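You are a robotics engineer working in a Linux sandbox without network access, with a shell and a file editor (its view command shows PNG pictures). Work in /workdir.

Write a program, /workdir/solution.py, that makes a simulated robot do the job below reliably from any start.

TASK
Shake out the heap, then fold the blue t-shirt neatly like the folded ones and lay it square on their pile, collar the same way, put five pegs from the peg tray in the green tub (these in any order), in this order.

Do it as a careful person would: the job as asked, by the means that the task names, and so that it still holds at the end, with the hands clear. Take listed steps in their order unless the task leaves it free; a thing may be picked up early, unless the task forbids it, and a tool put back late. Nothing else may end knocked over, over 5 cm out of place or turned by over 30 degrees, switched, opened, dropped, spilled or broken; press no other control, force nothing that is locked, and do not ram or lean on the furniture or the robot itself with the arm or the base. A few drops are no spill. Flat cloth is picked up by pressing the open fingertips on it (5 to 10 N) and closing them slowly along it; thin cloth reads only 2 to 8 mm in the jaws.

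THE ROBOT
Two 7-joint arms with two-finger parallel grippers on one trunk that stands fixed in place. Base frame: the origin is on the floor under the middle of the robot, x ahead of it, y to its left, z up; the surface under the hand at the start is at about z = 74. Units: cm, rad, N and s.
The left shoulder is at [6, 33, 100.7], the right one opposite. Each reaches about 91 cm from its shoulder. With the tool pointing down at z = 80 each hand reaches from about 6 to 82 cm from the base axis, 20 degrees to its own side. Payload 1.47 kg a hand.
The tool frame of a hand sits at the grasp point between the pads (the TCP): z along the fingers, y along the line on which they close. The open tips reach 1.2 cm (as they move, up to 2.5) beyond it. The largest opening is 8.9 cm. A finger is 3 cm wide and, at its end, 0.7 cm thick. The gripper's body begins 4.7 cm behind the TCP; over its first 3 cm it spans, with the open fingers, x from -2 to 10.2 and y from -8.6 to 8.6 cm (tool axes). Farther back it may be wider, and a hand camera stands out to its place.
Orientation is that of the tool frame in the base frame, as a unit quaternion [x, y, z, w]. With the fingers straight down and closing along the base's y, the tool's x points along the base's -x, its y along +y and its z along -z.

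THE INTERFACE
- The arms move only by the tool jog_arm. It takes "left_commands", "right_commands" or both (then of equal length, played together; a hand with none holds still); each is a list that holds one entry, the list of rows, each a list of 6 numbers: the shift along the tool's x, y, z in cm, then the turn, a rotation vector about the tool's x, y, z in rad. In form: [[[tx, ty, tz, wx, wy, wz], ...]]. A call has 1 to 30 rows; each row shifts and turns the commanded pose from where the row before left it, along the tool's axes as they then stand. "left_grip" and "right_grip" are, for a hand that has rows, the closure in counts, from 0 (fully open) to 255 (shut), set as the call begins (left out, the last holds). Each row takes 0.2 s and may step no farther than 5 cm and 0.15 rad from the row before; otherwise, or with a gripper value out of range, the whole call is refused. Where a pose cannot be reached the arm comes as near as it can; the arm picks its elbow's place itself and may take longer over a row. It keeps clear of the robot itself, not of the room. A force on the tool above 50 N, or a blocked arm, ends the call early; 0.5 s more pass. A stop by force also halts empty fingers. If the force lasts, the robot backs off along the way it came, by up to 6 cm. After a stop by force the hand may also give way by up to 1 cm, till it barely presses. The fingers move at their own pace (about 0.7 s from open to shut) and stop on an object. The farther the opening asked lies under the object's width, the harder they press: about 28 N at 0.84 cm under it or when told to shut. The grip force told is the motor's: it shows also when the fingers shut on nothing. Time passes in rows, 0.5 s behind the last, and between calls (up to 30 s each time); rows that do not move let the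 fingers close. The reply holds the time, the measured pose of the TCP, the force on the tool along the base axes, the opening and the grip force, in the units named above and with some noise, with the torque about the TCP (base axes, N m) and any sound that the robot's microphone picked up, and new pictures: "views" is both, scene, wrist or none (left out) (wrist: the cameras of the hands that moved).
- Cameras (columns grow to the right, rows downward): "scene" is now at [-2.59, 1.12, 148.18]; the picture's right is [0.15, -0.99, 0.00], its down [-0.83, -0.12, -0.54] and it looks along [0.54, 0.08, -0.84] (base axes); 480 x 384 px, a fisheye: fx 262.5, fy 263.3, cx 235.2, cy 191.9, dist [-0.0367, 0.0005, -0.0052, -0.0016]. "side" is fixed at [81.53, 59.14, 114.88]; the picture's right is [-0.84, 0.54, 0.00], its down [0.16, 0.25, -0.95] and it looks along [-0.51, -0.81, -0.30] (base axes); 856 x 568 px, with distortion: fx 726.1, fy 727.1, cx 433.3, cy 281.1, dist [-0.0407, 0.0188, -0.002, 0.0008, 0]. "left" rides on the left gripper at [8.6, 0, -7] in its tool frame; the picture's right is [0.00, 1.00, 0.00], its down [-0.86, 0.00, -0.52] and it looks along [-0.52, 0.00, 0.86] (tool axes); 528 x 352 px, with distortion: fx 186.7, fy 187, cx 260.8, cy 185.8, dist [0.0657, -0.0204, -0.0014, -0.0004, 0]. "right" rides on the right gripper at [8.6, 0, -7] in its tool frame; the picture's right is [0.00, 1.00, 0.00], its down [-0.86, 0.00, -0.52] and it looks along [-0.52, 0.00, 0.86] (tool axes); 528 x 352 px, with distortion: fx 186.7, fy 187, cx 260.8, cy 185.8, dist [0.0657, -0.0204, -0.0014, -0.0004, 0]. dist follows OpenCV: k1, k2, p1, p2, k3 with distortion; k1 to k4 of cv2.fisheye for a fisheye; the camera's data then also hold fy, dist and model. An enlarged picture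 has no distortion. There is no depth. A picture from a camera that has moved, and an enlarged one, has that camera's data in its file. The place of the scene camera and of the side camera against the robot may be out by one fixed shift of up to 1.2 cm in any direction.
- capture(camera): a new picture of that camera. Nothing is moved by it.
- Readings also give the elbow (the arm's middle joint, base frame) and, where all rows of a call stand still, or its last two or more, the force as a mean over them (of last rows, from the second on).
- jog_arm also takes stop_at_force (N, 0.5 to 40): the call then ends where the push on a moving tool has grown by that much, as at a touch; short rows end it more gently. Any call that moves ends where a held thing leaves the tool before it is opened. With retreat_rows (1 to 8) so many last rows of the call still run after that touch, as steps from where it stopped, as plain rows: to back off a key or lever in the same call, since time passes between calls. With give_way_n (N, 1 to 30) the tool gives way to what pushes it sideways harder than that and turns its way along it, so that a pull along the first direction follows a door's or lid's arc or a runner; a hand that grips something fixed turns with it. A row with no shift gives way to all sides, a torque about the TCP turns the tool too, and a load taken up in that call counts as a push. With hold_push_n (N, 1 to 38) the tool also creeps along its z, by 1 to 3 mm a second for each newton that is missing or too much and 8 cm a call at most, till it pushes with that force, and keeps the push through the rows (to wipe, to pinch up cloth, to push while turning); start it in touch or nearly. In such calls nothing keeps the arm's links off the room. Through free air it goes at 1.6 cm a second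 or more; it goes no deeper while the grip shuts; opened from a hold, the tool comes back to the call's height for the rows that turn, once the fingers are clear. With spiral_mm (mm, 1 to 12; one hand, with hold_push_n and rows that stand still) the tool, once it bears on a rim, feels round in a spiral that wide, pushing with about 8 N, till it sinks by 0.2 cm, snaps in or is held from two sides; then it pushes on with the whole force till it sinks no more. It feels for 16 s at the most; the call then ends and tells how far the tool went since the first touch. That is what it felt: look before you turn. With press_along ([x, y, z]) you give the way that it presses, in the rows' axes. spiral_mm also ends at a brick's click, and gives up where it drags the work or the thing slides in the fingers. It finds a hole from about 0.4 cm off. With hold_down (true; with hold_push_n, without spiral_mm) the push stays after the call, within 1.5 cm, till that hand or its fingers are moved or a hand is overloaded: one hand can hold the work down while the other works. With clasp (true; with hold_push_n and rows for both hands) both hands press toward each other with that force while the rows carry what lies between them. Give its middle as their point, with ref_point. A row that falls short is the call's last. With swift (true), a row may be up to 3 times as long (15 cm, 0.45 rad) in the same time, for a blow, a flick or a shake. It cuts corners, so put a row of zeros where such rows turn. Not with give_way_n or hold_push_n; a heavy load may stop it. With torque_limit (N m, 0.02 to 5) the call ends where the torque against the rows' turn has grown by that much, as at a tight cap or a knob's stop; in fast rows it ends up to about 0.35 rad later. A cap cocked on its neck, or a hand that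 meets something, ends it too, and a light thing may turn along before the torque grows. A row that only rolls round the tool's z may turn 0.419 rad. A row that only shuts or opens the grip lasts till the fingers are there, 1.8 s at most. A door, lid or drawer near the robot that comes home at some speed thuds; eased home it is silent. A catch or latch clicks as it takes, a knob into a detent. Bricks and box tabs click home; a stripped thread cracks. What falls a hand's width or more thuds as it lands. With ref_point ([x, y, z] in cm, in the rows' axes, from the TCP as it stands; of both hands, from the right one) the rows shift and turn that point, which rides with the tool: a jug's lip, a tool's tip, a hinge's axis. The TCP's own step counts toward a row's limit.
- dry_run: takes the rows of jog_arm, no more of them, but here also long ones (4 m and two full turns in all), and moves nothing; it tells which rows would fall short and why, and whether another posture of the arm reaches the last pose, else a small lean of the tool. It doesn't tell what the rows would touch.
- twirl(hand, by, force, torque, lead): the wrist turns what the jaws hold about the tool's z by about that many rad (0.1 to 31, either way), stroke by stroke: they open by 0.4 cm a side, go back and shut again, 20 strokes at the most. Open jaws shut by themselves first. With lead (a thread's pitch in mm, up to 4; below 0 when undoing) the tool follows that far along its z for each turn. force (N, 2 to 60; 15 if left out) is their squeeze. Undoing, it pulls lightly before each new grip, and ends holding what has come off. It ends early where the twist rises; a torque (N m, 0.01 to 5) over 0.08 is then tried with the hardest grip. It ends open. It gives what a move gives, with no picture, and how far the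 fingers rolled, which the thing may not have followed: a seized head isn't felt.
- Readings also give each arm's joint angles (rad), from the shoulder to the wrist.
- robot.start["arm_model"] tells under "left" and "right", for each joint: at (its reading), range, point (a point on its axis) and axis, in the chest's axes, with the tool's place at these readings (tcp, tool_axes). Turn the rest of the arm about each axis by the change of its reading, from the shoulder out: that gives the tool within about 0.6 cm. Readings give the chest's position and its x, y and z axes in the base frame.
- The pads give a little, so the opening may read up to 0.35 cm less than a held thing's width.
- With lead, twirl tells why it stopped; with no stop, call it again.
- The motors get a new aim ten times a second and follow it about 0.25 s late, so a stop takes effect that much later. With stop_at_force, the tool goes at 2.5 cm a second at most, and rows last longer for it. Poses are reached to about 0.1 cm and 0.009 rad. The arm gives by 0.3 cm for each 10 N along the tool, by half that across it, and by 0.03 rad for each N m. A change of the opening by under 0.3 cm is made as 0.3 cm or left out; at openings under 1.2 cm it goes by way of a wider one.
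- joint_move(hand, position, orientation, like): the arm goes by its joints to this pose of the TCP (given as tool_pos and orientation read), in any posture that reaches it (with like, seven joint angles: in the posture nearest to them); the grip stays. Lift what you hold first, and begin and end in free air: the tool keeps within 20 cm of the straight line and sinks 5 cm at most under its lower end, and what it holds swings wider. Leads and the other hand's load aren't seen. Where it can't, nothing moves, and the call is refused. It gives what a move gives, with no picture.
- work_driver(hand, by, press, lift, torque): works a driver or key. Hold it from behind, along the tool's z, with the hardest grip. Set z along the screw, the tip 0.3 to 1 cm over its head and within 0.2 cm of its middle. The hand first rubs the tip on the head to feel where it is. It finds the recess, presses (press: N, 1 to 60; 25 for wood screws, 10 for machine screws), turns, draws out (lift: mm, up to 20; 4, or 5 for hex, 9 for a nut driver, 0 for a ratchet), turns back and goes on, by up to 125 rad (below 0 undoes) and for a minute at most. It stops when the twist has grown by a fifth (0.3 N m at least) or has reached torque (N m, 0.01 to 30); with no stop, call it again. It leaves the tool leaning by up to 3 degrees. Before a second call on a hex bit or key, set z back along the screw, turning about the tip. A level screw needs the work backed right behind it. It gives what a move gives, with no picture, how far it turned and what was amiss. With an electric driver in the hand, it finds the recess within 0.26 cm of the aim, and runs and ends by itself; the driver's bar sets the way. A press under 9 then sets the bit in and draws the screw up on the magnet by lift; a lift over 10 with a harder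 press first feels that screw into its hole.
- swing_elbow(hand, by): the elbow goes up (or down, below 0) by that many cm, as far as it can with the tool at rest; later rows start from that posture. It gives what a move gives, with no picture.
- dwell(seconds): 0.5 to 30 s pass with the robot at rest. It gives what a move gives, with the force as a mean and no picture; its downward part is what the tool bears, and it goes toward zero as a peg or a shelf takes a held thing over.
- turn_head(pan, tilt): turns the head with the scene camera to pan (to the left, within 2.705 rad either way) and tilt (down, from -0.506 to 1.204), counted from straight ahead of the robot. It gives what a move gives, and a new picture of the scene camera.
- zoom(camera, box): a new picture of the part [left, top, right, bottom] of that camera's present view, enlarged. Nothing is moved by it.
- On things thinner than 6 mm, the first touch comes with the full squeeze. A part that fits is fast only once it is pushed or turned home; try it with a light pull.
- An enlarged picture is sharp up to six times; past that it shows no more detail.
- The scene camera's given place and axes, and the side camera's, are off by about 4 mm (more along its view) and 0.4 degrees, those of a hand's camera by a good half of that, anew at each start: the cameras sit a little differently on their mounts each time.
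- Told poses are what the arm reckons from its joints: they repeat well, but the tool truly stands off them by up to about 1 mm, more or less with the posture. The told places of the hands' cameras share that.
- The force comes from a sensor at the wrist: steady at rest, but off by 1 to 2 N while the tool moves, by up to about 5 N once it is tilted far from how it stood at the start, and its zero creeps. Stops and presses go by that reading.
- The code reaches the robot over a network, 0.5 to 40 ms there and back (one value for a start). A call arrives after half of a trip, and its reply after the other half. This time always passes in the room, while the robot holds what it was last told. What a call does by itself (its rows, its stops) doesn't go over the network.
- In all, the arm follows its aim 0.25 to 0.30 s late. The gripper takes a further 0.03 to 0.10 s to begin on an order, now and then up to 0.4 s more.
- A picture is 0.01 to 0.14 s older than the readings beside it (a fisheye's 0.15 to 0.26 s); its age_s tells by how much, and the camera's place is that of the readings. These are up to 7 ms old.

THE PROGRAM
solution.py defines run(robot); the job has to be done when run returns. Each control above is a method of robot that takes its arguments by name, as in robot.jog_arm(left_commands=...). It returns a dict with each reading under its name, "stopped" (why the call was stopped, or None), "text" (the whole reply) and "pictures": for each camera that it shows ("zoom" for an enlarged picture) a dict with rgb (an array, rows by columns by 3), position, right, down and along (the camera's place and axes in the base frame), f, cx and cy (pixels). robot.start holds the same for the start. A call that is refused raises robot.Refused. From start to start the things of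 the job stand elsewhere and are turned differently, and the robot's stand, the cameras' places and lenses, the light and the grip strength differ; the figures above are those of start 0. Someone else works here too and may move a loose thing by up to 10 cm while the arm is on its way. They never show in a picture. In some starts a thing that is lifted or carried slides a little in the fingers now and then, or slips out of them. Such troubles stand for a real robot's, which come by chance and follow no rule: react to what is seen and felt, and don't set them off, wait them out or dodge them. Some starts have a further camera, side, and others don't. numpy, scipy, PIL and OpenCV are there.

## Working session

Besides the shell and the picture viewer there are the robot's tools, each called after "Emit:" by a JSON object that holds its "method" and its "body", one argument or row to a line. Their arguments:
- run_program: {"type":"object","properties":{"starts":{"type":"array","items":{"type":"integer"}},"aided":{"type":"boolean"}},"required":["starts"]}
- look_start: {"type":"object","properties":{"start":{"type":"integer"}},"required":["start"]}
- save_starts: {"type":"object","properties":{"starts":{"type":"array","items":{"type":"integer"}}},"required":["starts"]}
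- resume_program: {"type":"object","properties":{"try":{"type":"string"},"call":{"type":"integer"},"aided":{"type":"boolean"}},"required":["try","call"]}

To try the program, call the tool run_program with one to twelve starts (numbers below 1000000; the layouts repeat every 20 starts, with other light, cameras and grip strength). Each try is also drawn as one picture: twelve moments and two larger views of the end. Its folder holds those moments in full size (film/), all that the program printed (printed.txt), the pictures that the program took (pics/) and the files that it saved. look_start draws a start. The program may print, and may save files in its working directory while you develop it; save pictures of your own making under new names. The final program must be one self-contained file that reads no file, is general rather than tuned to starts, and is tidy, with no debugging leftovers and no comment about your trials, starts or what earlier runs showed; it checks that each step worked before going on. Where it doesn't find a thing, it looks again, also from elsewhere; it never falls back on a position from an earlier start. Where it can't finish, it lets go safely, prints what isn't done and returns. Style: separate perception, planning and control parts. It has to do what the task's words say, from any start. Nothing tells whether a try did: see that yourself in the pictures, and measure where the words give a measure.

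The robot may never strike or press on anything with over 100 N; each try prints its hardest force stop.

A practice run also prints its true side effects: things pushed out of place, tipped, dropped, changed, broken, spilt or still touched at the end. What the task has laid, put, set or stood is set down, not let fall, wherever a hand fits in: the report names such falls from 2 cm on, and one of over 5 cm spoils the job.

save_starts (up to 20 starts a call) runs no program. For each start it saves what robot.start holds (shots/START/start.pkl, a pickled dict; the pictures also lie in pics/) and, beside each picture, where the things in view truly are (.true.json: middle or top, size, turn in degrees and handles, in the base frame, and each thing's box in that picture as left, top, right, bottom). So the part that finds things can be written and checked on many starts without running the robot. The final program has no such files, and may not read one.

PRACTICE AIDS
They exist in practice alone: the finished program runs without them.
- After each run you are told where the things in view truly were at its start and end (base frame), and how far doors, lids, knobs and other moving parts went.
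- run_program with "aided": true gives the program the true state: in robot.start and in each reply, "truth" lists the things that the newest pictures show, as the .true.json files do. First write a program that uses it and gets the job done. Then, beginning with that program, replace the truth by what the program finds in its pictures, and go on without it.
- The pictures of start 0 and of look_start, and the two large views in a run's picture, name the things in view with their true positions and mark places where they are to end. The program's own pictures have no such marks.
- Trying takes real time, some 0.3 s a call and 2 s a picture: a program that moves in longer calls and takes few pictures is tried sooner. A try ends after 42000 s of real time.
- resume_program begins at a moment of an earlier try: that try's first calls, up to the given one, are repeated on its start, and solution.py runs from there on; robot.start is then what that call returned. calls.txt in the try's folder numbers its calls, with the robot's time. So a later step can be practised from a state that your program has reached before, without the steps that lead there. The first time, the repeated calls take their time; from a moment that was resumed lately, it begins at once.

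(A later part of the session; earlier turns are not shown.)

```bash
cd /workdir && cat tmp/ds.py; echo -----; cat tmp/v5.py; echo -----; cat tmp/v1.py; echo ----; cat dev/runs.py; echo ----; cat dev/off.py; echo ---; cat dev/fake.py
```

```text
exec(open('/workdir/dev/off.py').read()); exec(open('/workdir/dev/runs.py').read()); exec(open('/workdir/dev/arm.py').read())
NAMES=['H1','H2','S1','S2','N']
def rods_of(n):
    rods=[]
    for h in SIDE:
        p,A=chain(h,ang(h,aim(n[h][:2],n[h][2])))
        rods+=[(SHOULDER[h],p[3],8),(p[3],p[4],8),(p[7]-24.7*A[:,2],p[7]-8*A[:,2],6),(p[7]-8*A[:,2],p[7]+TIP*A[:,2],3.5)]
    return rods
def dataset(run,tags,starts=range(12)):
    out=[]
    for s in starts:
        Z,N=parse(f'/workdir/runs/{run}_start{s}')
        for z in Z:
            n=z['note']
            if n and n['tag'] in tags and z['call']-n['call']<2:
                z['cloth']=Cloth(load(z['file'],z['err']),z['room'],rods_of(n)); z['hang']=N[N.index(n)-1] if False else [m for m in N if m['call']<n['call']][-1]; out.append(z)
    return out
def kind(T,p):
    d=distances(T[:,:len(p)],p); return f"{NAMES[np.argmin(d)]}({d.min():.0f})"
-----
exec(open('/workdir/tmp/ds.py').read())
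D=dataset('028',['laid']); ims=[]
def corners(cloth,limit):
    P=cloth.all; out=[]
    for span,name in((6,'a'),):
        a,b=np.roll(P,span,0)-P,np.roll(P,-span,0)-P
        bend=wrap(np.arctan2(b[:,1],b[:,0])-np.arctan2(-a[:,1],-a[:,0]))
    pk=[i for i in range(len(P)) if bend[i]>0.75 and bend[i]==max(bend[np.arange(i-6,i+7)%len(P)]) and cloth.sure[i] and P[i,0]<limit]
    for i in pk:
        st=[]
        for sg in(1,-1):
            L=0
            for k in range(10,100):
                seg=P[(i+sg*np.arange(2,k))%len(P)]; n=leftward(unit(seg[-1]-seg[0]))
                if np.abs((seg-seg[0])@n).max()>0.8: break
                L=k/2
            st.append(L)
        out.append((i,bend[i],st))
    return out
for z in D:
    n=z['note']; im=topview(z,(22,92,-30,48),cell=0.25,marks=True); c=z['cloth']; hx=n['left'][0]
    for i,b,st in corners(c,hx-11):
        p=z['px'](c.all[i]); cv2.circle(im,p,6,(255,255,255),1); cv2.putText(im,f"{np.degrees(b):.0f}:{st[0]:.0f}/{st[1]:.0f}",(p[0]-30,p[1]+18),0,0.38,(0,0,0),1)
    ims.append(im)
sheet(ims[:24],6); os.rename('/workdir/tmp/a.png','/workdir/tmp/b.png') if 0 else None
import shutil; shutil.copy('/workdir/tmp/a.png','/workdir/tmp/b.png'); sheet(ims[24:],6)
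-----
exec(open('/workdir/dev/off.py').read()); exec(open('/workdir/dev/runs.py').read())
ims=[]
for s in sys.argv[2:]:
    Z,N=parse(f'/workdir/runs/{sys.argv[1]}_start{s}')
    ims+=[topview(z,cell=0.33) for z in Z if z['note'] and z['note']['tag'] in('trailed','laid') and z['call']-z['note']['call']<2]
sheet(ims,7)
----
# exec after off.py: parse a run folder
import re,ast
def nums(s): return [float(x) for x in re.findall(r'-?\d+\.?\d*(?:e-?\d+)?',s)]
def parse(d):
    L=open(d+'/log.txt').read().split('\n'); notes=[]; room=None; err=np.zeros(6)
    for i,l in enumerate(L):
        m=re.match(r'\[(\d+) ([\d.]+)s \d+\] (.*?) L (\[.*?\]) ([\d.]+) (\[.*?\]) R (\[.*?\]) ([\d.]+)',l)
        if m:
            n=dict(call=int(m[1]),tag=m[3],left=vec(*nums(m[4])),right=vec(*nums(m[7])),lo=float(m[5]),ro=float(m[8]),truth=None)
            if L[i+1].startswith('      hem'): n['truth']=np.array(nums(L[i+1].split('open')[0])).reshape(5,3)
            notes.append(n)
        if l.startswith('survey'):
            b=[Box(v[:2],np.radians(v[2]),v[3:]) for v in map(nums,re.findall(r'<(.*?)>',l)[:4])]; e=nums(l)[:2]
            room=Room(e[0],b[0],e[1],b[1],b[2],b[3])
        if l.startswith('   anchors'):
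            v=nums(l)[-6:]; err=np.r_[v[:3],np.radians(v[3:])]
    calls=[l.split() for l in open(d+'/calls.txt')]; zc=[int(c[0]) for c in calls if len(c)>3 and c[3]=='zoom']
    zs=sorted(glob.glob(d+'/pics/*zoom.png')); zc=zc[len(zc)-len(zs):]; out=[]
    for c,f in zip(zc,zs):
        prev=[n for n in notes if n['call']<=c]
        out.append(dict(call=c,file=f,note=prev[-1] if prev else None,err=err,room=room,start=int(d.split('start')[-1])))
    return out,notes
def topview(z,box=(18,98,-38,52),cell=0.27,marks=True,h=74.6):
    P=Plan(load(z['file'],z['err']),h,box,cell); im=np.ascontiguousarray((255*(P.rgb[::-1,::-1]/255.)**0.62).astype(np.uint8))
    px=lambda p:(int((box[3]-p[1])/cell),int((box[1]-p[0])/cell)); z['px']=px
    n=z['note']
    if marks and n and n['truth'] is not None and z['call']-n['call']<3:
        for p,c in zip(n['truth'],[(255,0,0),(255,120,0),(0,255,0),(0,255,255),(255,0,255)]): cv2.circle(im,px(p),3,c,-1)
    cv2.putText(im,f"s{z['start']} c{z['call']} {n['tag'] if n else ''}",(3,im.shape[0]-5),0,0.45,(255,255,0),1)
    return im
def sheet(ims,cols):
    ims=list(ims)
    while len(ims)%cols: ims.append(ims[0]*0)
    show(np.vstack([np.hstack(ims[i:i+cols]) for i in range(0,len(ims),cols)]))
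----
import json,sys,glob
from PIL import Image
exec(open('/workdir/dev/src/a_head.py').read().replace("open('log.txt', 'w')","sys.stdout"))
for _f in ('b_cam','c_see','d_plan'):
    try: exec(open(f'/workdir/dev/src/{_f}.py').read())
    except FileNotFoundError: pass
def load(f,err=np.zeros(6)):
    d=json.load(open(f[:-4]+'.json')); d['rgb']=np.array(Image.open(f).convert('RGB')); return Picture(d,err)
def show(rgb,f='/workdir/tmp/a.png'): Image.fromarray(rgb).save(f)
---
# kinematic fake robot with painted pictures: only to catch typos / logic slips
import sys,pickle,os,inspect
os.chdir('/workdir/tmp'); sys.path.append('/workdir/tmp')
exec(open('/workdir/solution.py').read().replace("open('log.txt', 'w')","sys.stdout"))
from matplotlib_free import inside
class Fake:
    class Refused(Exception): pass
    def __init__(s,n):
        s.start=pickle.load(open(f'/workdir/shots/{n}/start.pkl','rb')); s.st={k:v for k,v in s.start.items() if k not in('pictures','truth')}
        s.P={h:[vec(*s.st[h+'_tool_pos']),Rotation.from_quat(s.st[h+'_orientation']).as_matrix()] for h in SIDE}
        s.pile=Box((52,56),0.05,(34,27)); s.tray=Box((52,56),0.05,(34,39)); s.pt=Box((55,-38),0.1,(15,21)); s.tub=Box((36,-40),0.1,(12,15))
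        s.pegs=[Box(s.pt.at(0,8-4*i),0.1,(7.4,1.6)) for i in range(5)]
        s.cloth=Box((50,5),0.3,(26,22)).corners(); s.rows=0; s.lays=0; s.shirt=None; s.stacked=False
    def stack(s): return [f.function for f in inspect.stack()]
    def reply(s,pics={},stopped=None):
        for h in SIDE:
            s.st[h+'_tool_pos']=s.P[h][0].tolist(); s.st[h+'_orientation']=Rotation.from_matrix(s.P[h][1]).as_quat().tolist()
            s.st[h+'_elbow']=[5,45*SIDE[h],125]
        sp=norm(s.tip('left')-s.tip('right')); ac=unit(s.tip('left')-s.tip('right')); S=s.stack()
        lim=46 if 'hang_by_hem' in S else 64 if 'stretch' in S else 60 if 'shake_open' in S else 41
        f=max(0,sp-lim)*0.8; s.st['left_force']=(-ac*f).tolist(); s.st['right_force']=(ac*f).tolist()
        s.st['clock']=round(s.st['clock'],1)
        return dict(s.st,pictures=pics,stopped=stopped,text='')
    def tip(s,h): return s.P[h][0]+TIP*s.P[h][1][:,2]
    def jog_arm(s,**a):
        S=s.stack(); stopped=None; n=set()
        assert set(a)<= {'left_commands','right_commands','left_grip','right_grip','stop_at_force','hold_push_n','press_along','swift','views'},a
        json.dumps(a)
        for h in SIDE:
            if h+'_grip' in a:
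                assert h+'_commands' in a,('grip without rows',h); g=a[h+'_grip']; assert 0<=g<=255
                o=float(np.interp(g,[0,100,120,140,245,255],[8.87,5.4,4.75,4,0.1,0]))
                if o<1:
                    o=1.56 if 'move_peg' in S else 0.5 if 'slide_tray' in S else 0 if 'survey' in S else 0.5
                    if 'move_peg' in S: s.pegs.sort(key=lambda p:norm(p.origin-s.tip(h)[:2])); print('   FAKE peg off',s.pegs[0].local(s.tip(h)[:2])); s.pegs.pop(0)
                s.st[h+'_opening']=o
            if h+'_commands' in a:
                rows=a[h+'_commands'][0]; n.add(len(rows)); assert 1<=len(rows)<=30
                for r in rows:
                    k=3 if a.get('swift') else 1
                    assert norm(r[:3])<=5*k and norm(r[3:])<=0.15*k,r
                    d=s.P[h][1]@vec(*r[:3]); s.P[h][0]=s.P[h][0]+d; s.P[h][1]=s.P[h][1]@turn(r[3:])
                    if 'slide_tray' in S and s.st[h+'_opening']<1: s.tray.origin+=d[:2]; s.pile.origin+=d[:2]
                    if 'survey' in S and s.tip(h)[2]<78.4: s.P[h][0][2]+=78.4-s.tip(h)[2]; stopped='force'; break
        assert len(n)==1; s.st['clock']+=0.2*n.pop()+0.5
        return s.reply(stopped=stopped)
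    def joint_move(s,hand,position,orientation,like):
        s.P[hand]=[vec(*position),Rotation.from_quat(orientation).as_matrix()]; s.st[hand+'_joint angles']=like; s.st['clock']+=2.5
        return s.reply()
    def script(s):
        S=s.stack(); mid=(s.tip('left')+s.tip('right'))[:2]/2
        if 'trail' in S: s.cloth=Box((50,8),0.1,(50,16)).corners()
        elif 'shake_open' in S:
            s.lays+=1
            s.cloth=Frame((30,-10),0.8).at(*PATTERN.T) if s.lays==1 else Frame((100,10),np.pi).at(*PATTERN.T)
            if s.lays==1: s.cloth=Frame((30,8),0.1).at(*PATTERN.T)*[1,1]; s.cloth=s.cloth[s.cloth[:,0]<76]
        elif 'lay_out' in S:
            yaw=wrap(bearing(s.tip('left')-s.tip('right'))-QUARTER); s.shirt=Frame(mid-66*heading(yaw)-[2,0],yaw); s.cloth=s.shirt.at(*PATTERN.T)
        elif 'change_hands' in S: s.cloth=Frame(mid+[0,66],-QUARTER).at(*PATTERN.T)
        elif 'turn_over' in S or 'see_folded' in S:
            p=PATTERN.copy(); p[:,0]=np.minimum(p[:,0],35.6)
            if 'turn_over' in S and 'fold_side' in S: s.folds=getattr(s,'folds',0)+1
            k=getattr(s,'folds',0)
            if k>0: p[:,1]=np.maximum(p[:,1],-13.9)
            if k>1: p[:,1]=np.minimum(p[:,1],13.9)
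            s.cloth=s.shirt.at(*p.T)
        elif 'fold_across' in S: s.shirt=Frame(s.shirt.at(1.5,0),s.shirt.yaw); s.cloth=s.shirt.at(*PATTERN.T)
        elif 'check_stack' in S: s.cloth=None
    def render(s,place,axes,f,w,h):
        s.script()
        X,Y=np.meshgrid(np.arange(w)-w/2,np.arange(h)-h/2); D=np.stack([X/f,Y/f,np.ones_like(X)],-1)@axes
        at=lambda z:(place+D*((z-place[2])/np.minimum(D[...,2:],-1e-3)))[...,:2]
        im=np.full((h,w,3),(200,200,200),np.uint8); im[at(74)[...,0]<24]=(90,90,90)
        for b,z,c in [(s.tray,75.2,(205,200,170)),(s.pt,75.2,(205,200,170))]: im[b.gap(at(z))<0]=c
        if s.cloth is not None: im[inside(s.cloth,at(74.6))]=(50,80,150)
        for b,z,c in [(s.pile,78.1,(50,80,150)),(s.tub,80,(60,150,70))]+[(p,75.8,(220,120,40)) for p in s.pegs]: im[b.gap(at(z))<0]=c
        return dict(rgb=im,position=place.tolist(),right=axes[0].tolist(),down=axes[1].tolist(),along=axes[2].tolist(),f=f,cx=w/2,cy=h/2)
    def head(s):
        return vec(-2.6,1.1,148.2),(turn([0,0,0.15])@turn([0,0.8,0])@np.array([[0,-1,0],[0,0,-1],[1,0,0.]]).T).T
    def turn_head(s,pan,tilt): return s.reply({'scene':s.render(*s.head(),150,480,384)})
    def zoom(s,camera,box):
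        assert box[2]>box[0] and box[3]>box[1]; p,A=s.head()
        d=unit(vec(((box[0]+box[2])/2-240)/150,((box[1]+box[3])/2-192)/150,1)@A); r=unit(np.cross(d,[0,0,1]))
        return s.reply({'zoom':s.render(p,np.array([r,np.cross(d,r),d]),150*560/max(box[2]-box[0],box[3]-box[1]),640,560)})
    def capture(s,camera):
        if camera=='side': raise s.Refused()
        if camera=='scene': return s.reply()
        p,R=s.P[camera]
        return s.reply({camera:s.render(p+R@vec(8.6,0,-7),np.array([[0,1,0],[-0.86,0,-0.52],[-0.52,0,0.86]])@R.T,187,528,352)})
F=Fake(13)
if len(sys.argv)>1:
    _c=[0.04]
    def scoop_contrast(*a): return _c.pop() if _c else 0.0
run(F); print('rows',F.st['clock'])
```

```bash
cd /workdir && cat runs/028_start10/log.txt | cut -c1-260 | head -150
```

```text
survey edge 22.2 top 78.29 pile <[43.8 58.1] 5.9 [34.9 27.5]> tray <[43.8 58.3] 4.7 [36.9 34. ]> pegs <[ 34.8 -32.2] -2.5 [15.  20.9]> tub <[ 52.5 -30.6] 0.0 [12.2 14.8]> middle <[22.2  9.2] 0.0 > lane <[23.4  6.5] 3.4 >
   anchors [array([0.1, 0.4, 0. ]), array([0.9, 0.6, 0. ])] [-0.6 -0.4  0.2] [ 0.1  0.1 -0.3]
   pinch [['left', array([44.7,  2.5]), -24.11, 0.0, 0.07]]
[27 39.4s 656] shut L [44.8  2.3 74.7] 0.63 [-0.1  1.   7.3] R [ 42.1 -32.  102. ] 8.89 [ 0.1 -0.1  0.1] j1j3 [0.4 0.3] [-0.  0.]
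      hem [[40.1, 13.8, 74.5], [50.8, 16.1, 74.2]] slv [[42.6, 2.9, 75.5], [42.7, 20.7, 74.1]] neck [60.5, 10.8, 74.5] open 0.12 top 88.2
[29 47.4s 1068] hang L [ 41.5  13.4 154. ] 0.49 [ 0.4 -0.4 -0.9] R [ 42.1 -32.  102. ] 8.89 [0.1 0.1 0. ] j1j3 [0.2 0.3] [-0.  0.]
      hem [[40.5, 17.4, 82.0], [46.3, 8.6, 103.3]] slv [[39.4, 13.1, 153.0], [51.2, 11.1, 90.4]] neck [36.6, 9.6, 123.6] open 0.06 top 156.0
[31 55.7s 1499] trailed L [74.3 19.2 79. ] 0.49 [0.2 0.  0.4] R [ 42.1 -32.  102. ] 8.89 [-0.1 -0.1  0. ] j1j3 [0.1 0.2] [-0.  0.]
      hem [[24.7, 13.7, 74.2], [33.3, 7.8, 74.9]] slv [[72.1, 18.9, 79.7], [42.5, 10.3, 74.1]] neck [49.7, 16.4, 78.5] open 0.2 top 82.8
   pinch [['right', array([26.7, 14.6]), 69.37, 0.0, -0.07]]
[36 63.0s 1986] shut L [74.2 19.2 79. ] 0.49 [-0.6  0.2  0.3] R [26.8 15.  74.9] 0.8 [0.7 0.3 6.4] j1j3 [0.1 0.2] [0.6 0.6]
      hem [[24.8, 13.5, 74.1], [32.2, 8.0, 74.2]] slv [[72.0, 18.9, 79.7], [42.3, 10.2, 74.1]] neck [49.2, 16.3, 78.5] open 0.2 top 82.6
[41 76.1s 2502] hang L [ 42.  48. 102.] 2.48 [-0.2  0.1  0.2] R [ 41.2   5.  154.1] 0.63 [ 0.5 -0.4 -1.4] j1j3 [-0.2 -0.2] [0.6 0.5]
      hem [[40.3, 10.5, 127.6], [35.4, 1.9, 143.8]] slv [[37.4, 1.0, 100.3], [49.0, 15.9, 93.9]] neck [45.5, 8.1, 97.0] open 0.09 top 156.5
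[42 82.2s 2672] trailed L [ 42.  48. 102.] 2.48 [ 0.2 -0.1  0.4] R [73.9 -0.7 78.8] 0.63 [ 0.4  0.1 -0.5] j1j3 [-0.2 -0.2] [0.3 0.3]
      hem [[52.8, 3.4, 78.4], [67.3, -8.3, 76.6]] slv [[32.8, 3.3, 75.1], [38.4, 19.2, 74.2]] neck [41.3, 5.1, 74.1] open 0.22 top 81.9
   pinch [['left', array([35.5, 15.8]), -94.08, 0.0, 0.07]]
[47 89.7s 2958] shut L [35.8 15.7 74.5] 0.73 [ 1.2 -0.1  6.9] R [74.  -0.7 78.9] 0.63 [-0.1  0.2  0.1] j1j3 [0.2 0.3] [0.3 0.3]
      hem [[52.8, 3.6, 78.5], [67.2, -8.3, 76.7]] slv [[32.4, 3.2, 75.2], [36.5, 18.9, 74.1]] neck [41.3, 5.1, 74.1] open 0.22 top 81.4
   span 41.74 pull 0.6 slack 0.1
   span 45.5 pull 1.5 slack 0.1
   span 47.04 pull 2.0 slack 0.1
   span 48.2 pull 3.0 slack 0.1
[56 106.0s 3405] two-hand hang L [ 43.3  32.4 144.8] 0.66 [ 0.4 -0.9  0.1] R [ 43.4 -14.1 145. ] 0.63 [-0.1  0.4 -0.7] j1j3 [-0.1  0.2] [0.2 0.4]
      hem [[40.6, -1.9, 121.3], [41.3, -17.4, 132.2]] slv [[43.6, 0.6, 92.8], [41.1, 32.4, 142.2]] neck [39.8, 26.0, 114.3] open 0.12 top 147.8
[59 114.9s 3623] laid L [76.2 30.3 79. ] 0.66 [ 0.1 -0.4  0.7] R [ 76.2 -11.9  79. ] 0.63 [0.4 0.1 0.2] j1j3 [-0.   0.1] [0.2 0.2]
      hem [[59.0, -1.6, 74.9], [68.7, -19.4, 75.0]] slv [[34.0, 1.8, 74.5], [73.1, 30.3, 77.8]] neck [52.7, 28.8, 75.8] open 0.51 top 81.9
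   fit <[51.3 35. ] -48.8 > 48.75 hem False shoulders False False
   next lowest left
   pinch [['left', array([36.5,  0.9]), -58.37, 0.0, 0.07]]
[68 130.5s 3873] shut L [36.6  0.8 74.2] 0.38 [ 0.4 -0.5  5.7] R [ 42. -32. 102.] 2.52 [0.1 0.  0.1] j1j3 [0.4 0.4] [-0.  0.]
      hem [[57.7, -2.2, 74.8], [68.7, -19.8, 75.0]] slv [[35.4, 2.6, 74.8], [76.7, 33.9, 75.1]] neck [51.5, 27.9, 75.9] open 0.53 top 80.7
[70 138.1s 4001] hang L [ 41.7  12.9 153.7] 0.38 [ 0.4 -0.2 -0.9] R [ 42. -32. 102.] 2.52 [ 0.2 -0.1  0. ] j1j3 [0.2 0.4] [-0.  0.]
      hem [[48.8, 10.9, 79.3], [43.5, 4.1, 102.4]] slv [[39.8, 12.7, 152.8], [41.4, 15.7, 86.6]] neck [36.7, 7.8, 119.1] open 0.08 top 156.5
[72 147.2s 4164] trailed L [74.2 19.2 79. ] 0.35 [-0.1  0.3  0.2] R [ 42. -32. 102.] 2.52 [-0.1  0.2  0. ] j1j3 [0.1 0.3] [-0.  0.]
      hem [[35.8, 7.8, 74.1], [35.5, 1.8, 74.6]] slv [[72.2, 19.1, 79.6], [31.5, 13.3, 74.1]] neck [42.6, 18.4, 78.8] open 0.22 top 83.8
   pinch [['right', array([29.6, 12.4]), 94.97, 0.0, -0.07]]
[77 158.1s 4470] shut L [74.2 19.2 79. ] 0.35 [ 0.1 -0.1  0.3] R [29.9 12.5 75.2] 0.59 [1.6 0.8 6.7] j1j3 [0.1 0.3] [0.6 0.5]
      hem [[35.0, 7.8, 74.1], [35.1, 1.5, 74.5]] slv [[72.2, 19.1, 79.6], [30.7, 13.4, 74.0]] neck [40.5, 18.7, 78.0] open 0.22 top 80.9
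   span 44.81 pull 1.0 slack 0.6
   span 47.67 pull 1.7 slack 0.6
   span 48.83 pull 2.6 slack 0.6
[85 174.6s 4796] two-hand hang L [ 43.6  32.7 145. ] 0.38 [ 0.4 -0.9  0.2] R [ 43.6 -14.4 144.9] 0.38 [ 0.5  0.9 -0.6] j1j3 [-0.2  0.3] [0.2 0.4]
      hem [[38.8, -8.7, 112.1], [44.4, 12.0, 97.8]] slv [[41.6, 32.6, 144.4], [39.2, -11.7, 133.3]] neck [44.1, -1.2, 141.4] open 0.14 top 148.0
[88 183.9s 4989] laid L [76.2 30.1 79. ] 0.38 [0.1 0.1 0.3] R [ 76.2 -11.8  79.1] 0.35 [ 0.3 -0.3  0.4] j1j3 [-0.1  0.2] [0.2 0.3]
      hem [[51.1, -15.1, 77.2], [44.5, 10.6, 74.4]] slv [[74.2, 30.1, 79.6], [66.3, -11.6, 74.4]] neck [76.2, -0.7, 78.9] open 0.34 top 81.5
   fit <[ 58.4 -23.6] 45.2 > 24.9 hem False shoulders False False
   next lowest right
   pinch [['right', array([48.5, -6.5]), -57.06, 0.0, 0.07]]
[97 198.7s 5196] shut L [ 42.  48. 102.] 2.59 [ 0.2 -0.2  0.4] R [48.8 -6.3 74.5] 0.63 [0.5 0.4 7.6] j1j3 [-0.2 -0.2] [0.3 0.2]
      hem [[49.9, -15.7, 76.8], [43.5, 10.5, 74.4]] slv [[75.0, 31.4, 76.4], [66.1, -12.1, 74.1]] neck [76.0, -0.7, 78.8] open 0.36 top 81.1
[99 204.9s 5295] hang L [ 42.  48. 102.] 2.59 [ 0.2 -0.3  0.3] R [ 41.9   5.5 153.4] 0.59 [ 0.4  0.1 -1.3] j1j3 [-0.2 -0.2] [0.6 0.5]
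      hem [[41.6, 3.6, 151.1], [47.6, 2.9, 135.8]] slv [[41.5, 5.0, 90.1], [54.8, 2.0, 98.6]] neck [38.1, 8.1, 89.2] open 0.07 top 156.0
[100 211.9s 5428] trailed L [ 42.  48. 102.] 2.59 [ 0.1 -0.2  0.4] R [74.1 -0.7 78.8] 0.59 [0.6 0.1 0.3] j1j3 [-0.2 -0.2] [0.3 0.3]
      hem [[74.8, -4.8, 76.9], [64.4, -4.6, 74.2]] slv [[32.0, 5.6, 74.1], [47.8, 6.7, 74.1]] neck [26.7, 6.4, 74.2] open 0.23 top 82.9
   pinch [['left', array([27.5, 12.1]), -118.86, 0.0, 0.07]]
[105 220.3s 5588] shut L [27.6 11.9 74.4] 0.45 [ 0.4 -1.   5.6] R [74.1 -0.7 78.9] 0.59 [0.3 0.  0.3] j1j3 [0.4 0.4] [0.3 0.3]
      hem [[74.8, -4.8, 76.9], [64.4, -4.6, 74.2]] slv [[30.8, 5.8, 74.1], [47.7, 6.7, 74.1]] neck [25.4, 7.3, 74.8] open 0.23 top 81.9
   span 48.26 pull 0.1 slack 1.0
   span 52.32 pull 0.1 slack 1.0
   span 56.28 pull 1.5 slack 1.0
   span 57.87 pull 2.6 slack 1.0
[114 236.9s 5803] two-hand hang L [ 43.6  37.2 145.2] 0.38 [ 0.3 -0.4  0. ] R [ 43.4 -18.9 145. ] 0.59 [ 0.6  0.9 -0.6] j1j3 [-0.2  0.2] [0.  0.4]
      hem [[44.9, -21.8, 140.6], [40.4, -22.8, 125.4]] slv [[35.6, 30.5, 110.2], [45.5, 29.4, 119.6]] neck [46.1, 36.4, 144.4] open 0.19 top 147.6
[117 244.8s 5912] laid L [76.3 30.2 79.4] 0.38 [-0.3 -0.8  1.5] R [ 76.3 -11.7  79.4] 0.59 [0.3 0.2 1.7] j1j3 [-0.1  0.2] [0.2 0.3]
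      hem [[78.8, -17.7, 77.4], [65.3, -21.2, 74.2]] slv [[44.5, 29.7, 74.5], [60.3, 29.9, 74.1]] neck [78.2, 30.4, 77.3] open 0.41 top 81.9
   fit <[116.6  30.7] -160.6 > 43.2 hem False shoulders False False
   next lowest left
   pinch [['left', array([46.2, 27.3]), -97.53, 0.0, 0.07]]
[126 259.9s 6082] shut L [46.3 27.3 74.2] 0.38 [-0.2 -0.8  7.8] R [ 42. -32. 102.] 2.48 [0.  0.2 0.3] j1j3 [0.  0.1] [-0.  0.]
      hem [[79.2, -17.9, 76.4], [65.3, -21.2, 74.2]] slv [[46.5, 29.4, 74.6], [60.3, 29.8, 74.2]] neck [78.1, 31.3, 75.6] open 0.43 top 81.9
[129 269.9s 6226] hang L [ 41.2  13.2 154. ] 0.38 [ 0.5 -0.4 -0.4] R [ 42. -32. 102.] 2.48 [-0.2  0.2  0.3] j1j3 [0.  0.4] [-0.  0.]
      hem [[44.7, 4.9, 81.1], [39.2, 17.1, 103.7]] slv [[39.5, 12.9, 153.0], [43.4, 12.5, 87.0]] neck [38.6, 15.5, 119.8] open 0.08 top 157.3
[131 277.6s 6344] trailed L [74.3 19.3 79.2] 0.38 [ 0.6 -0.7  1.2] R [ 42. -32. 102.] 2.48 [-0.2  0.3  0.3] j1j3 [0.1 0.3] [-0.  0.]
      hem [[29.6, 2.0, 74.2], [34.1, 16.4, 77.8]] slv [[72.4, 19.2, 79.6], [34.0, 11.4, 74.4]] neck [48.0, 21.4, 75.8] open 0.21 top 83.2
   pinch [['right', array([31.3,  3.8]), 100.75, 0.0, -0.07]]
[136 286.6s 6509] shut L [74.2 19.2 79.1] 0.38 [ 0.4 -0.3  0.3] R [31.5  4.1 74.5] 0.63 [1.3 0.9 7.2] j1j3 [0.1 0.3] [0.5 0.4]
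      hem [[31.4, 3.4, 75.5], [33.9, 16.6, 77.7]] slv [[72.3, 19.1, 79.5], [33.4, 11.8, 74.4]] neck [48.0, 21.4, 75.8] open 0.21 top 82.8
   span 45.48 pull 0.1 slack 0.6
   span 49.44 pull 0.5 slack 0.6
   span 53.41 pull 0.9 slack 0.6
   span 56.33 pull 1.1 slack 0.6
   span 59.0 pull 2.2 slack 0.6
   span 60.13 pull 2.6 slack 0.6
[147 305.4s 6784] two-hand hang L [ 43.5  38.4 145.1] 0.38 [ 0.5 -0.8 -0.1] R [ 43.3 -20.  144.9] 0.49 [ 0.5  1.1 -0.6] j1j3 [-0.3  0.2] [0.2 0.3]
      hem [[42.4, -20.1, 145.5], [42.6, -10.8, 129.5]] slv [[41.7, 38.3, 144.4], [43.3, -2.7, 92.9]] neck [43.6, 29.9, 110.8] open 0.13 top 148.9
[150 313.4s 6891] laid L [76.  30.1 78.8] 0.38 [-0.6 -0.6 -0.1] R [ 76.1 -11.8  78.9] 0.45 [-0.6  0.2  0.6] j1j3 [-0.1  0.2] [0.2 0.2]
      hem [[75.5, -11.7, 79.8], [63.9, -11.4, 76.4]] slv [[74.2, 30.0, 79.2], [32.2, -1.3, 74.1]] neck [49.0, 31.6, 74.2] open 0.58 top 81.2
   fit <[48.7 32. ] -48.7 > 83.7 hem False shoulders False True
   next sleeve right
   pinch [['right', array([34.7, -2.4]), 117.24, 0.0, -0.07]]
[157 327.7s 7077] shut L [76.1 30.1 79. ] 0.38 [ 0.4 -0.2  0.4] R [34.9 -2.2 74.2] 0.56 [1.3 0.7 7.1] j1j3 [-0.1  0.2] [0.4 0.4]
      hem [[75.4, -10.1, 79.4], [63.9, -11.4, 76.5]] slv [[74.2, 30.1, 79.4], [33.7, -0.3, 74.8]] neck [48.5, 31.1, 74.2] open 0.59 top 81.4
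   span 52.59 pull 0.1 slack 0.6
   span 56.56 pull 0.7 slack 0.6
   span 60.03 pull 0.7 slack 0.6
   span 63.49 pull 1.5 slack 0.6
   span 65.15 pull 2.1 slack 0.6
   span 66.28 pull 2.9 slack 0.6
[168 346.7s 7302] two-hand hang L [ 43.5  41.4 144.9] 0.38 [ 0.4 -0.9  0. ] R [ 43.8 -23.1 145.1] 0.53 [ 0.3  1.2 -0.1] j1j3 [-0.3  0.1] [0.1 0.3]
      hem [[44.3, -11.0, 93.9], [44.8, 32.7, 95.9]] slv [[41.7, 41.3, 144.3], [45.1, -22.6, 146.7]] neck [42.0, 9.5, 130.6] open 0.14 top 148.2
[171 355.4s 7433] laid L [76.2 30.2 79.1] 0.38 [ 0.3 -0.2  1. ] R [ 76.2 -11.8  79. ] 0.49 [ 0.3 -0.1 -0.4] j1j3 [-0.   0.1] [0.2 0.2]
      hem [[33.5, -10.7, 74.7], [37.8, 33.8, 75.2]] slv [[74.4, 30.1, 79.4], [78.5, -11.1, 79.6]] neck [61.3, 9.5, 74.6] open 0.58 top 81.3
   fit <[103.    4.6] 174.1 > 97.95 hem True shoulders False False
   pinch [['left', array([40.5, 32.8]), -140.86, 0.0, 0.07], ['right', array([ 35.7, -10.6]), 129.14, 0.0, -0.07]]
[179 375.5s 7657] shut L [40.7 32.7 74.1] 0.45 [ 0.9 -1.1  7. ] R [ 35.9 -10.4  74.2] 0.38 [0.3 0.8 6.3] j1j3 [ 0.1 -0.1] [0.3 0.3]
      hem [[35.0, -9.5, 74.9], [39.4, 31.9, 74.9]] slv [[75.3, 26.4, 76.1], [77.6, -10.5, 78.7]] neck [60.4, 9.4, 74.6] open 0.58 top 80.2
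   span 42.34 pull 0.5 slack 0.82
   span 43.88 pull 1.1 slack 0.82
   span 45.18 pull 1.31 slack 0.82
   span 46.52 pull 2.51 slack 0.82
[187 389.8s 7898] hem hang L [ 44.   30.5 145.1] 0.38 [ 0.3 -0.9  0.1] R [ 46.6 -15.1 144.8] 0.38 [ 0.2  1.3 -0.6] j1j3 [-0.   0.1] [0.2 0.3]
      hem [[46.0, -14.2, 145.7], [43.6, 29.0, 145.7]] slv [[42.7, 31.5, 90.6], [46.7, -19.3, 91.9]] neck [45.1, 7.1, 81.8] open 0.1 top 147.8
[190 399.5s 8063] hem lay L [86.7 33.1 76.8] 0.38 [ 0.3 -1.   1.3] R [ 89.4 -12.5  76.8] 0.38 [0.3 1.7 0.6] j1j3 [-0.   0.1] [0.2 0.1]
      hem [[89.4, -11.7, 78.0], [87.5, 31.9, 78.0]] slv [[37.6, 35.0, 74.3], [45.6, -20.8, 74.3]] neck [27.9, 4.6, 74.2] open 0.86 top 80.4
   fit <[27.5  3.4] 5.7 > 99.3 neck 1.0 shoulders True True
   FACING 0.03 truth front True
[195 414.8s 8306] sideways L [73.5 -7.  76.5] 0.38 [-0.9 -0.2  0.8] R [27.6 -7.  76.4] 0.38 [1.1 0.8 0. ] j1j3 [0.4 0.2] [0.3 0.6]
      hem [[28.3, -7.6, 77.3], [72.0, -8.0, 77.1]] slv [[57.7, 33.0, 74.1], [41.7, -14.7, 75.7]] neck [50.6, 7.7, 75.1] open 0.46 top 79.1
   fit <[50.1 57.3] -90.4 > -29.1 hem False
   pinch [['left', array([30.7, -8.9]), -45.0, 0.0, 0.07], ['right', array([72. , -9.2]), 183.15, 0.0, -0.07]]
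[206 440.5s 8495] shut L [31.  -8.9 74.3] 0.49 [1.7 0.6 6.9] R [72.1 -8.9 74.1] 0.28 [-0.5  1.4  7.1] j1j3 [0.6 0.5] [0.2 0.2]
      hem [[30.0, -7.9, 75.7], [69.8, -8.8, 75.7]] slv [[58.5, 32.2, 74.1], [41.1, -15.7, 75.9]] neck [50.4, 6.8, 75.0] open 0.45 top 78.5
   span 40.11 pull 0.31 slack 0.92
   span 41.62 pull 0.11 slack 0.92
   span 43.29 pull 1.49 slack 0.92
   span 44.42 pull 2.79 slack 0.92
[214 455.8s 8687] hem hang L [ 44.   29.5 144.9] 0.38 [ 0.6 -1.1 -0.2] R [ 46.9 -14.1 145. ] 0.24 [ 0.1  1.2 -0.2] j1j3 [ 0.2 -0.1] [0.4 0.1]
      hem [[43.2, 31.1, 146.1], [45.9, -12.5, 146.9]] slv [[46.9, -15.0, 91.2], [42.2, 35.4, 90.7]] neck [45.9, 8.1, 81.1] open 0.09 top 148.0
[217 465.5s 8817] hem lay L [86.8 32.2 76.7] 0.45 [ 0.3 -1.6  0.3] R [ 89.3 -11.3  76.5] 0.24 [-0.2  1.6 -0.2] j1j3 [ 0.1 -0.1] [ 0.3 -0. ]
      hem [[85.1, 33.3, 77.6], [89.5, -10.3, 79.0]] slv [[40.1, -18.7, 76.6], [34.6, 34.3, 75.5]] neck [26.7, 5.5, 74.2] open 0.89 top 80.3
   fit <[25.9  5.1] 6.9 > 97.2 neck 1.0 shoulders True True
   FACING 0.01 truth front False
   pinch [['left', array([36.4, 36.2]), 23.42, 0.0, -0.07], ['right', array([ 39.5, -18.6]), -43.29, 0.0, 0.07]]
[230 485.6s 8938] shut L [36.7 36.2 74.3] 0.38 [ 0.5 -1.   7. ] R [ 39.8 -18.5  74.3] 0.35 [0.5 1.3 7.4] j1j3 [ 0.  -0.1] [0.2 0.2]
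      hem [[89.4, 36.2, 74.2], [95.5, -8.9, 75.2]] slv [[40.3, -18.9, 75.4], [34.1, 35.0, 75.0]] neck [27.0, 6.1, 74.2] open 0.93 top 77.1
   span 55.42 pull 0.72 slack 0.9
   span 57.03 pull 1.43 slack 0.9
   span 58.22 pull 2.72 slack 0.9
[235 492.9s 9055] taut L [36.  37.8 79.2] 0.38 [ 0.3 -1.8  0.3] R [ 39.3 -20.4  79.1] 0.35 [-0.1  1.8 -0.4] j1j3 [-0.1 -0.1] [0.2 0.2]
      hem [[88.1, 35.9, 74.2], [93.7, -9.3, 75.2]] slv [[39.8, -20.8, 80.2], [33.5, 36.5, 79.9]] neck [29.2, 5.8, 74.2] open 0.88 top 81.7
[242 500.3s 9108] stretched L [ 42.   48.  102.1] 2.52 [ 0.  -0.2  0.1] R [ 42. -32. 102.] 2.55 [-0.3  0.3  0.2] j1j3 [-0.2 -0.2] [0. 0.]
      hem [[88.1, 35.9, 74.2], [93.7, -9.3, 75.2]] slv [[38.9, -20.4, 76.8], [32.3, 35.9, 75.8]] neck [26.4, 5.8, 74.2] open 0.92 top 77.5
   fit <[24.6  5.9] 6.2 > 155.1 sleeves [31.65, 31.54]
   pinch [['left', array([87.3, 35.6]), 6.16, 0.45, -0.04], ['right', array([ 87.7, -10. ]), 7.16, 0.66, -0.03]]
[247 512.4s 9176] shut L [87.3 35.2 74.7] 0.35 [ 0.8 -1.3  6.7] R [88.2 -9.6 75. ] 0.24 [-1.1  0.3  7.3] j1j3 [-0. -0.] [0.3 0.1]
      hem [[88.6, 35.4, 75.5], [93.3, -10.1, 74.9]] slv [[39.0, -20.3, 76.7], [32.4, 35.9, 75.8]] neck [26.4, 5.8, 74.2] open 0.92 top 77.4
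   slack 1.8 tension 1.5
   beyond [0.1 0.3 0.6 1.  1.1 1.1 1.1 1.2 1.3 1.2 1.3 1.3 1.3 1.3 1.3 1.3 1.3 1.2 1.1]
   overshoot {'left': 1.26, 'right': 0.81} further {'left': -9, 'right': -9} tension 9.56
```

```bash
cd /workdir && cat runs/028_start10/log.txt | cut -c1-260 | tail -n +150; ls runs | tail -30; python3 tmp/v5.py; ls -la tmp/a.png tmp/b.png
```

```text
   overshoot {'left': 1.26, 'right': 0.81} further {'left': -9, 'right': -9} tension 9.56
Traceback (most recent call last):
  File "solution.py", line 1493, in run
    amiss = job.shirt()
  File "solution.py", line 1479, in shirt
    self.stack(self.fold(self.spread()))
               ~~~~~~~~~^^^^^^^^^^^^^^^
  File "solution.py", line 1273, in fold
    frame = self.fold_across(shirt, length)
  File "solution.py", line 1241, in fold_across
    self.turn_over(flap)
    ~~~~~~~~~~~~~~^^^^^^
  File "solution.py", line 1210, in turn_over
    arms.move(*[flap.aims(-0.3, 0.6), flap.aims(0.15, 0.85), flap.aims(-0.55, 0.5)] * again,
               ~~~~~~~~~~~~~~~~~~~~~~~~~~~~~~~~~~~~~~~~~~~~~~~~~~~~~~~~~~~~~~~~~~~~~^~~~~~~
TypeError: can't multiply sequence by non-int of type 'numpy.bool'

[252 522.7s 9322] end L [38.6 28.5 79.7] 0.32 [ 1.  -4.5  0.1] R [ 47.5 -12.4  79.3] 0.24 [-1.2  4.8  0.2] j1j3 [-0.   0.2] [-0.1  0.6]
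      hem [[37.4, 27.3, 79.8], [47.4, -8.1, 77.0]] slv [[39.0, -20.3, 76.7], [32.4, 35.9, 75.8]] neck [26.4, 5.8, 74.2] open 0.51 top 81.9
010_start7
011_start13
012_start13
013_start13
014_start13
015_start13
016_start13
017_start13
018_start13
019_start13
020_start13
021_start13
022_start13
023_start13
024_start13
025_start13
026_start13
027_start13
028_start0
028_start1
028_start10
028_start11
028_start2
028_start3
028_start4
028_start5
028_start6
028_start7
028_start8
028_start9
-rw-r--r-- 1 agent agent 2333399 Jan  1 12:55 tmp/a.png
-rw-r--r-- 1 agent agent 2450078 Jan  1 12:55 tmp/b.png
```

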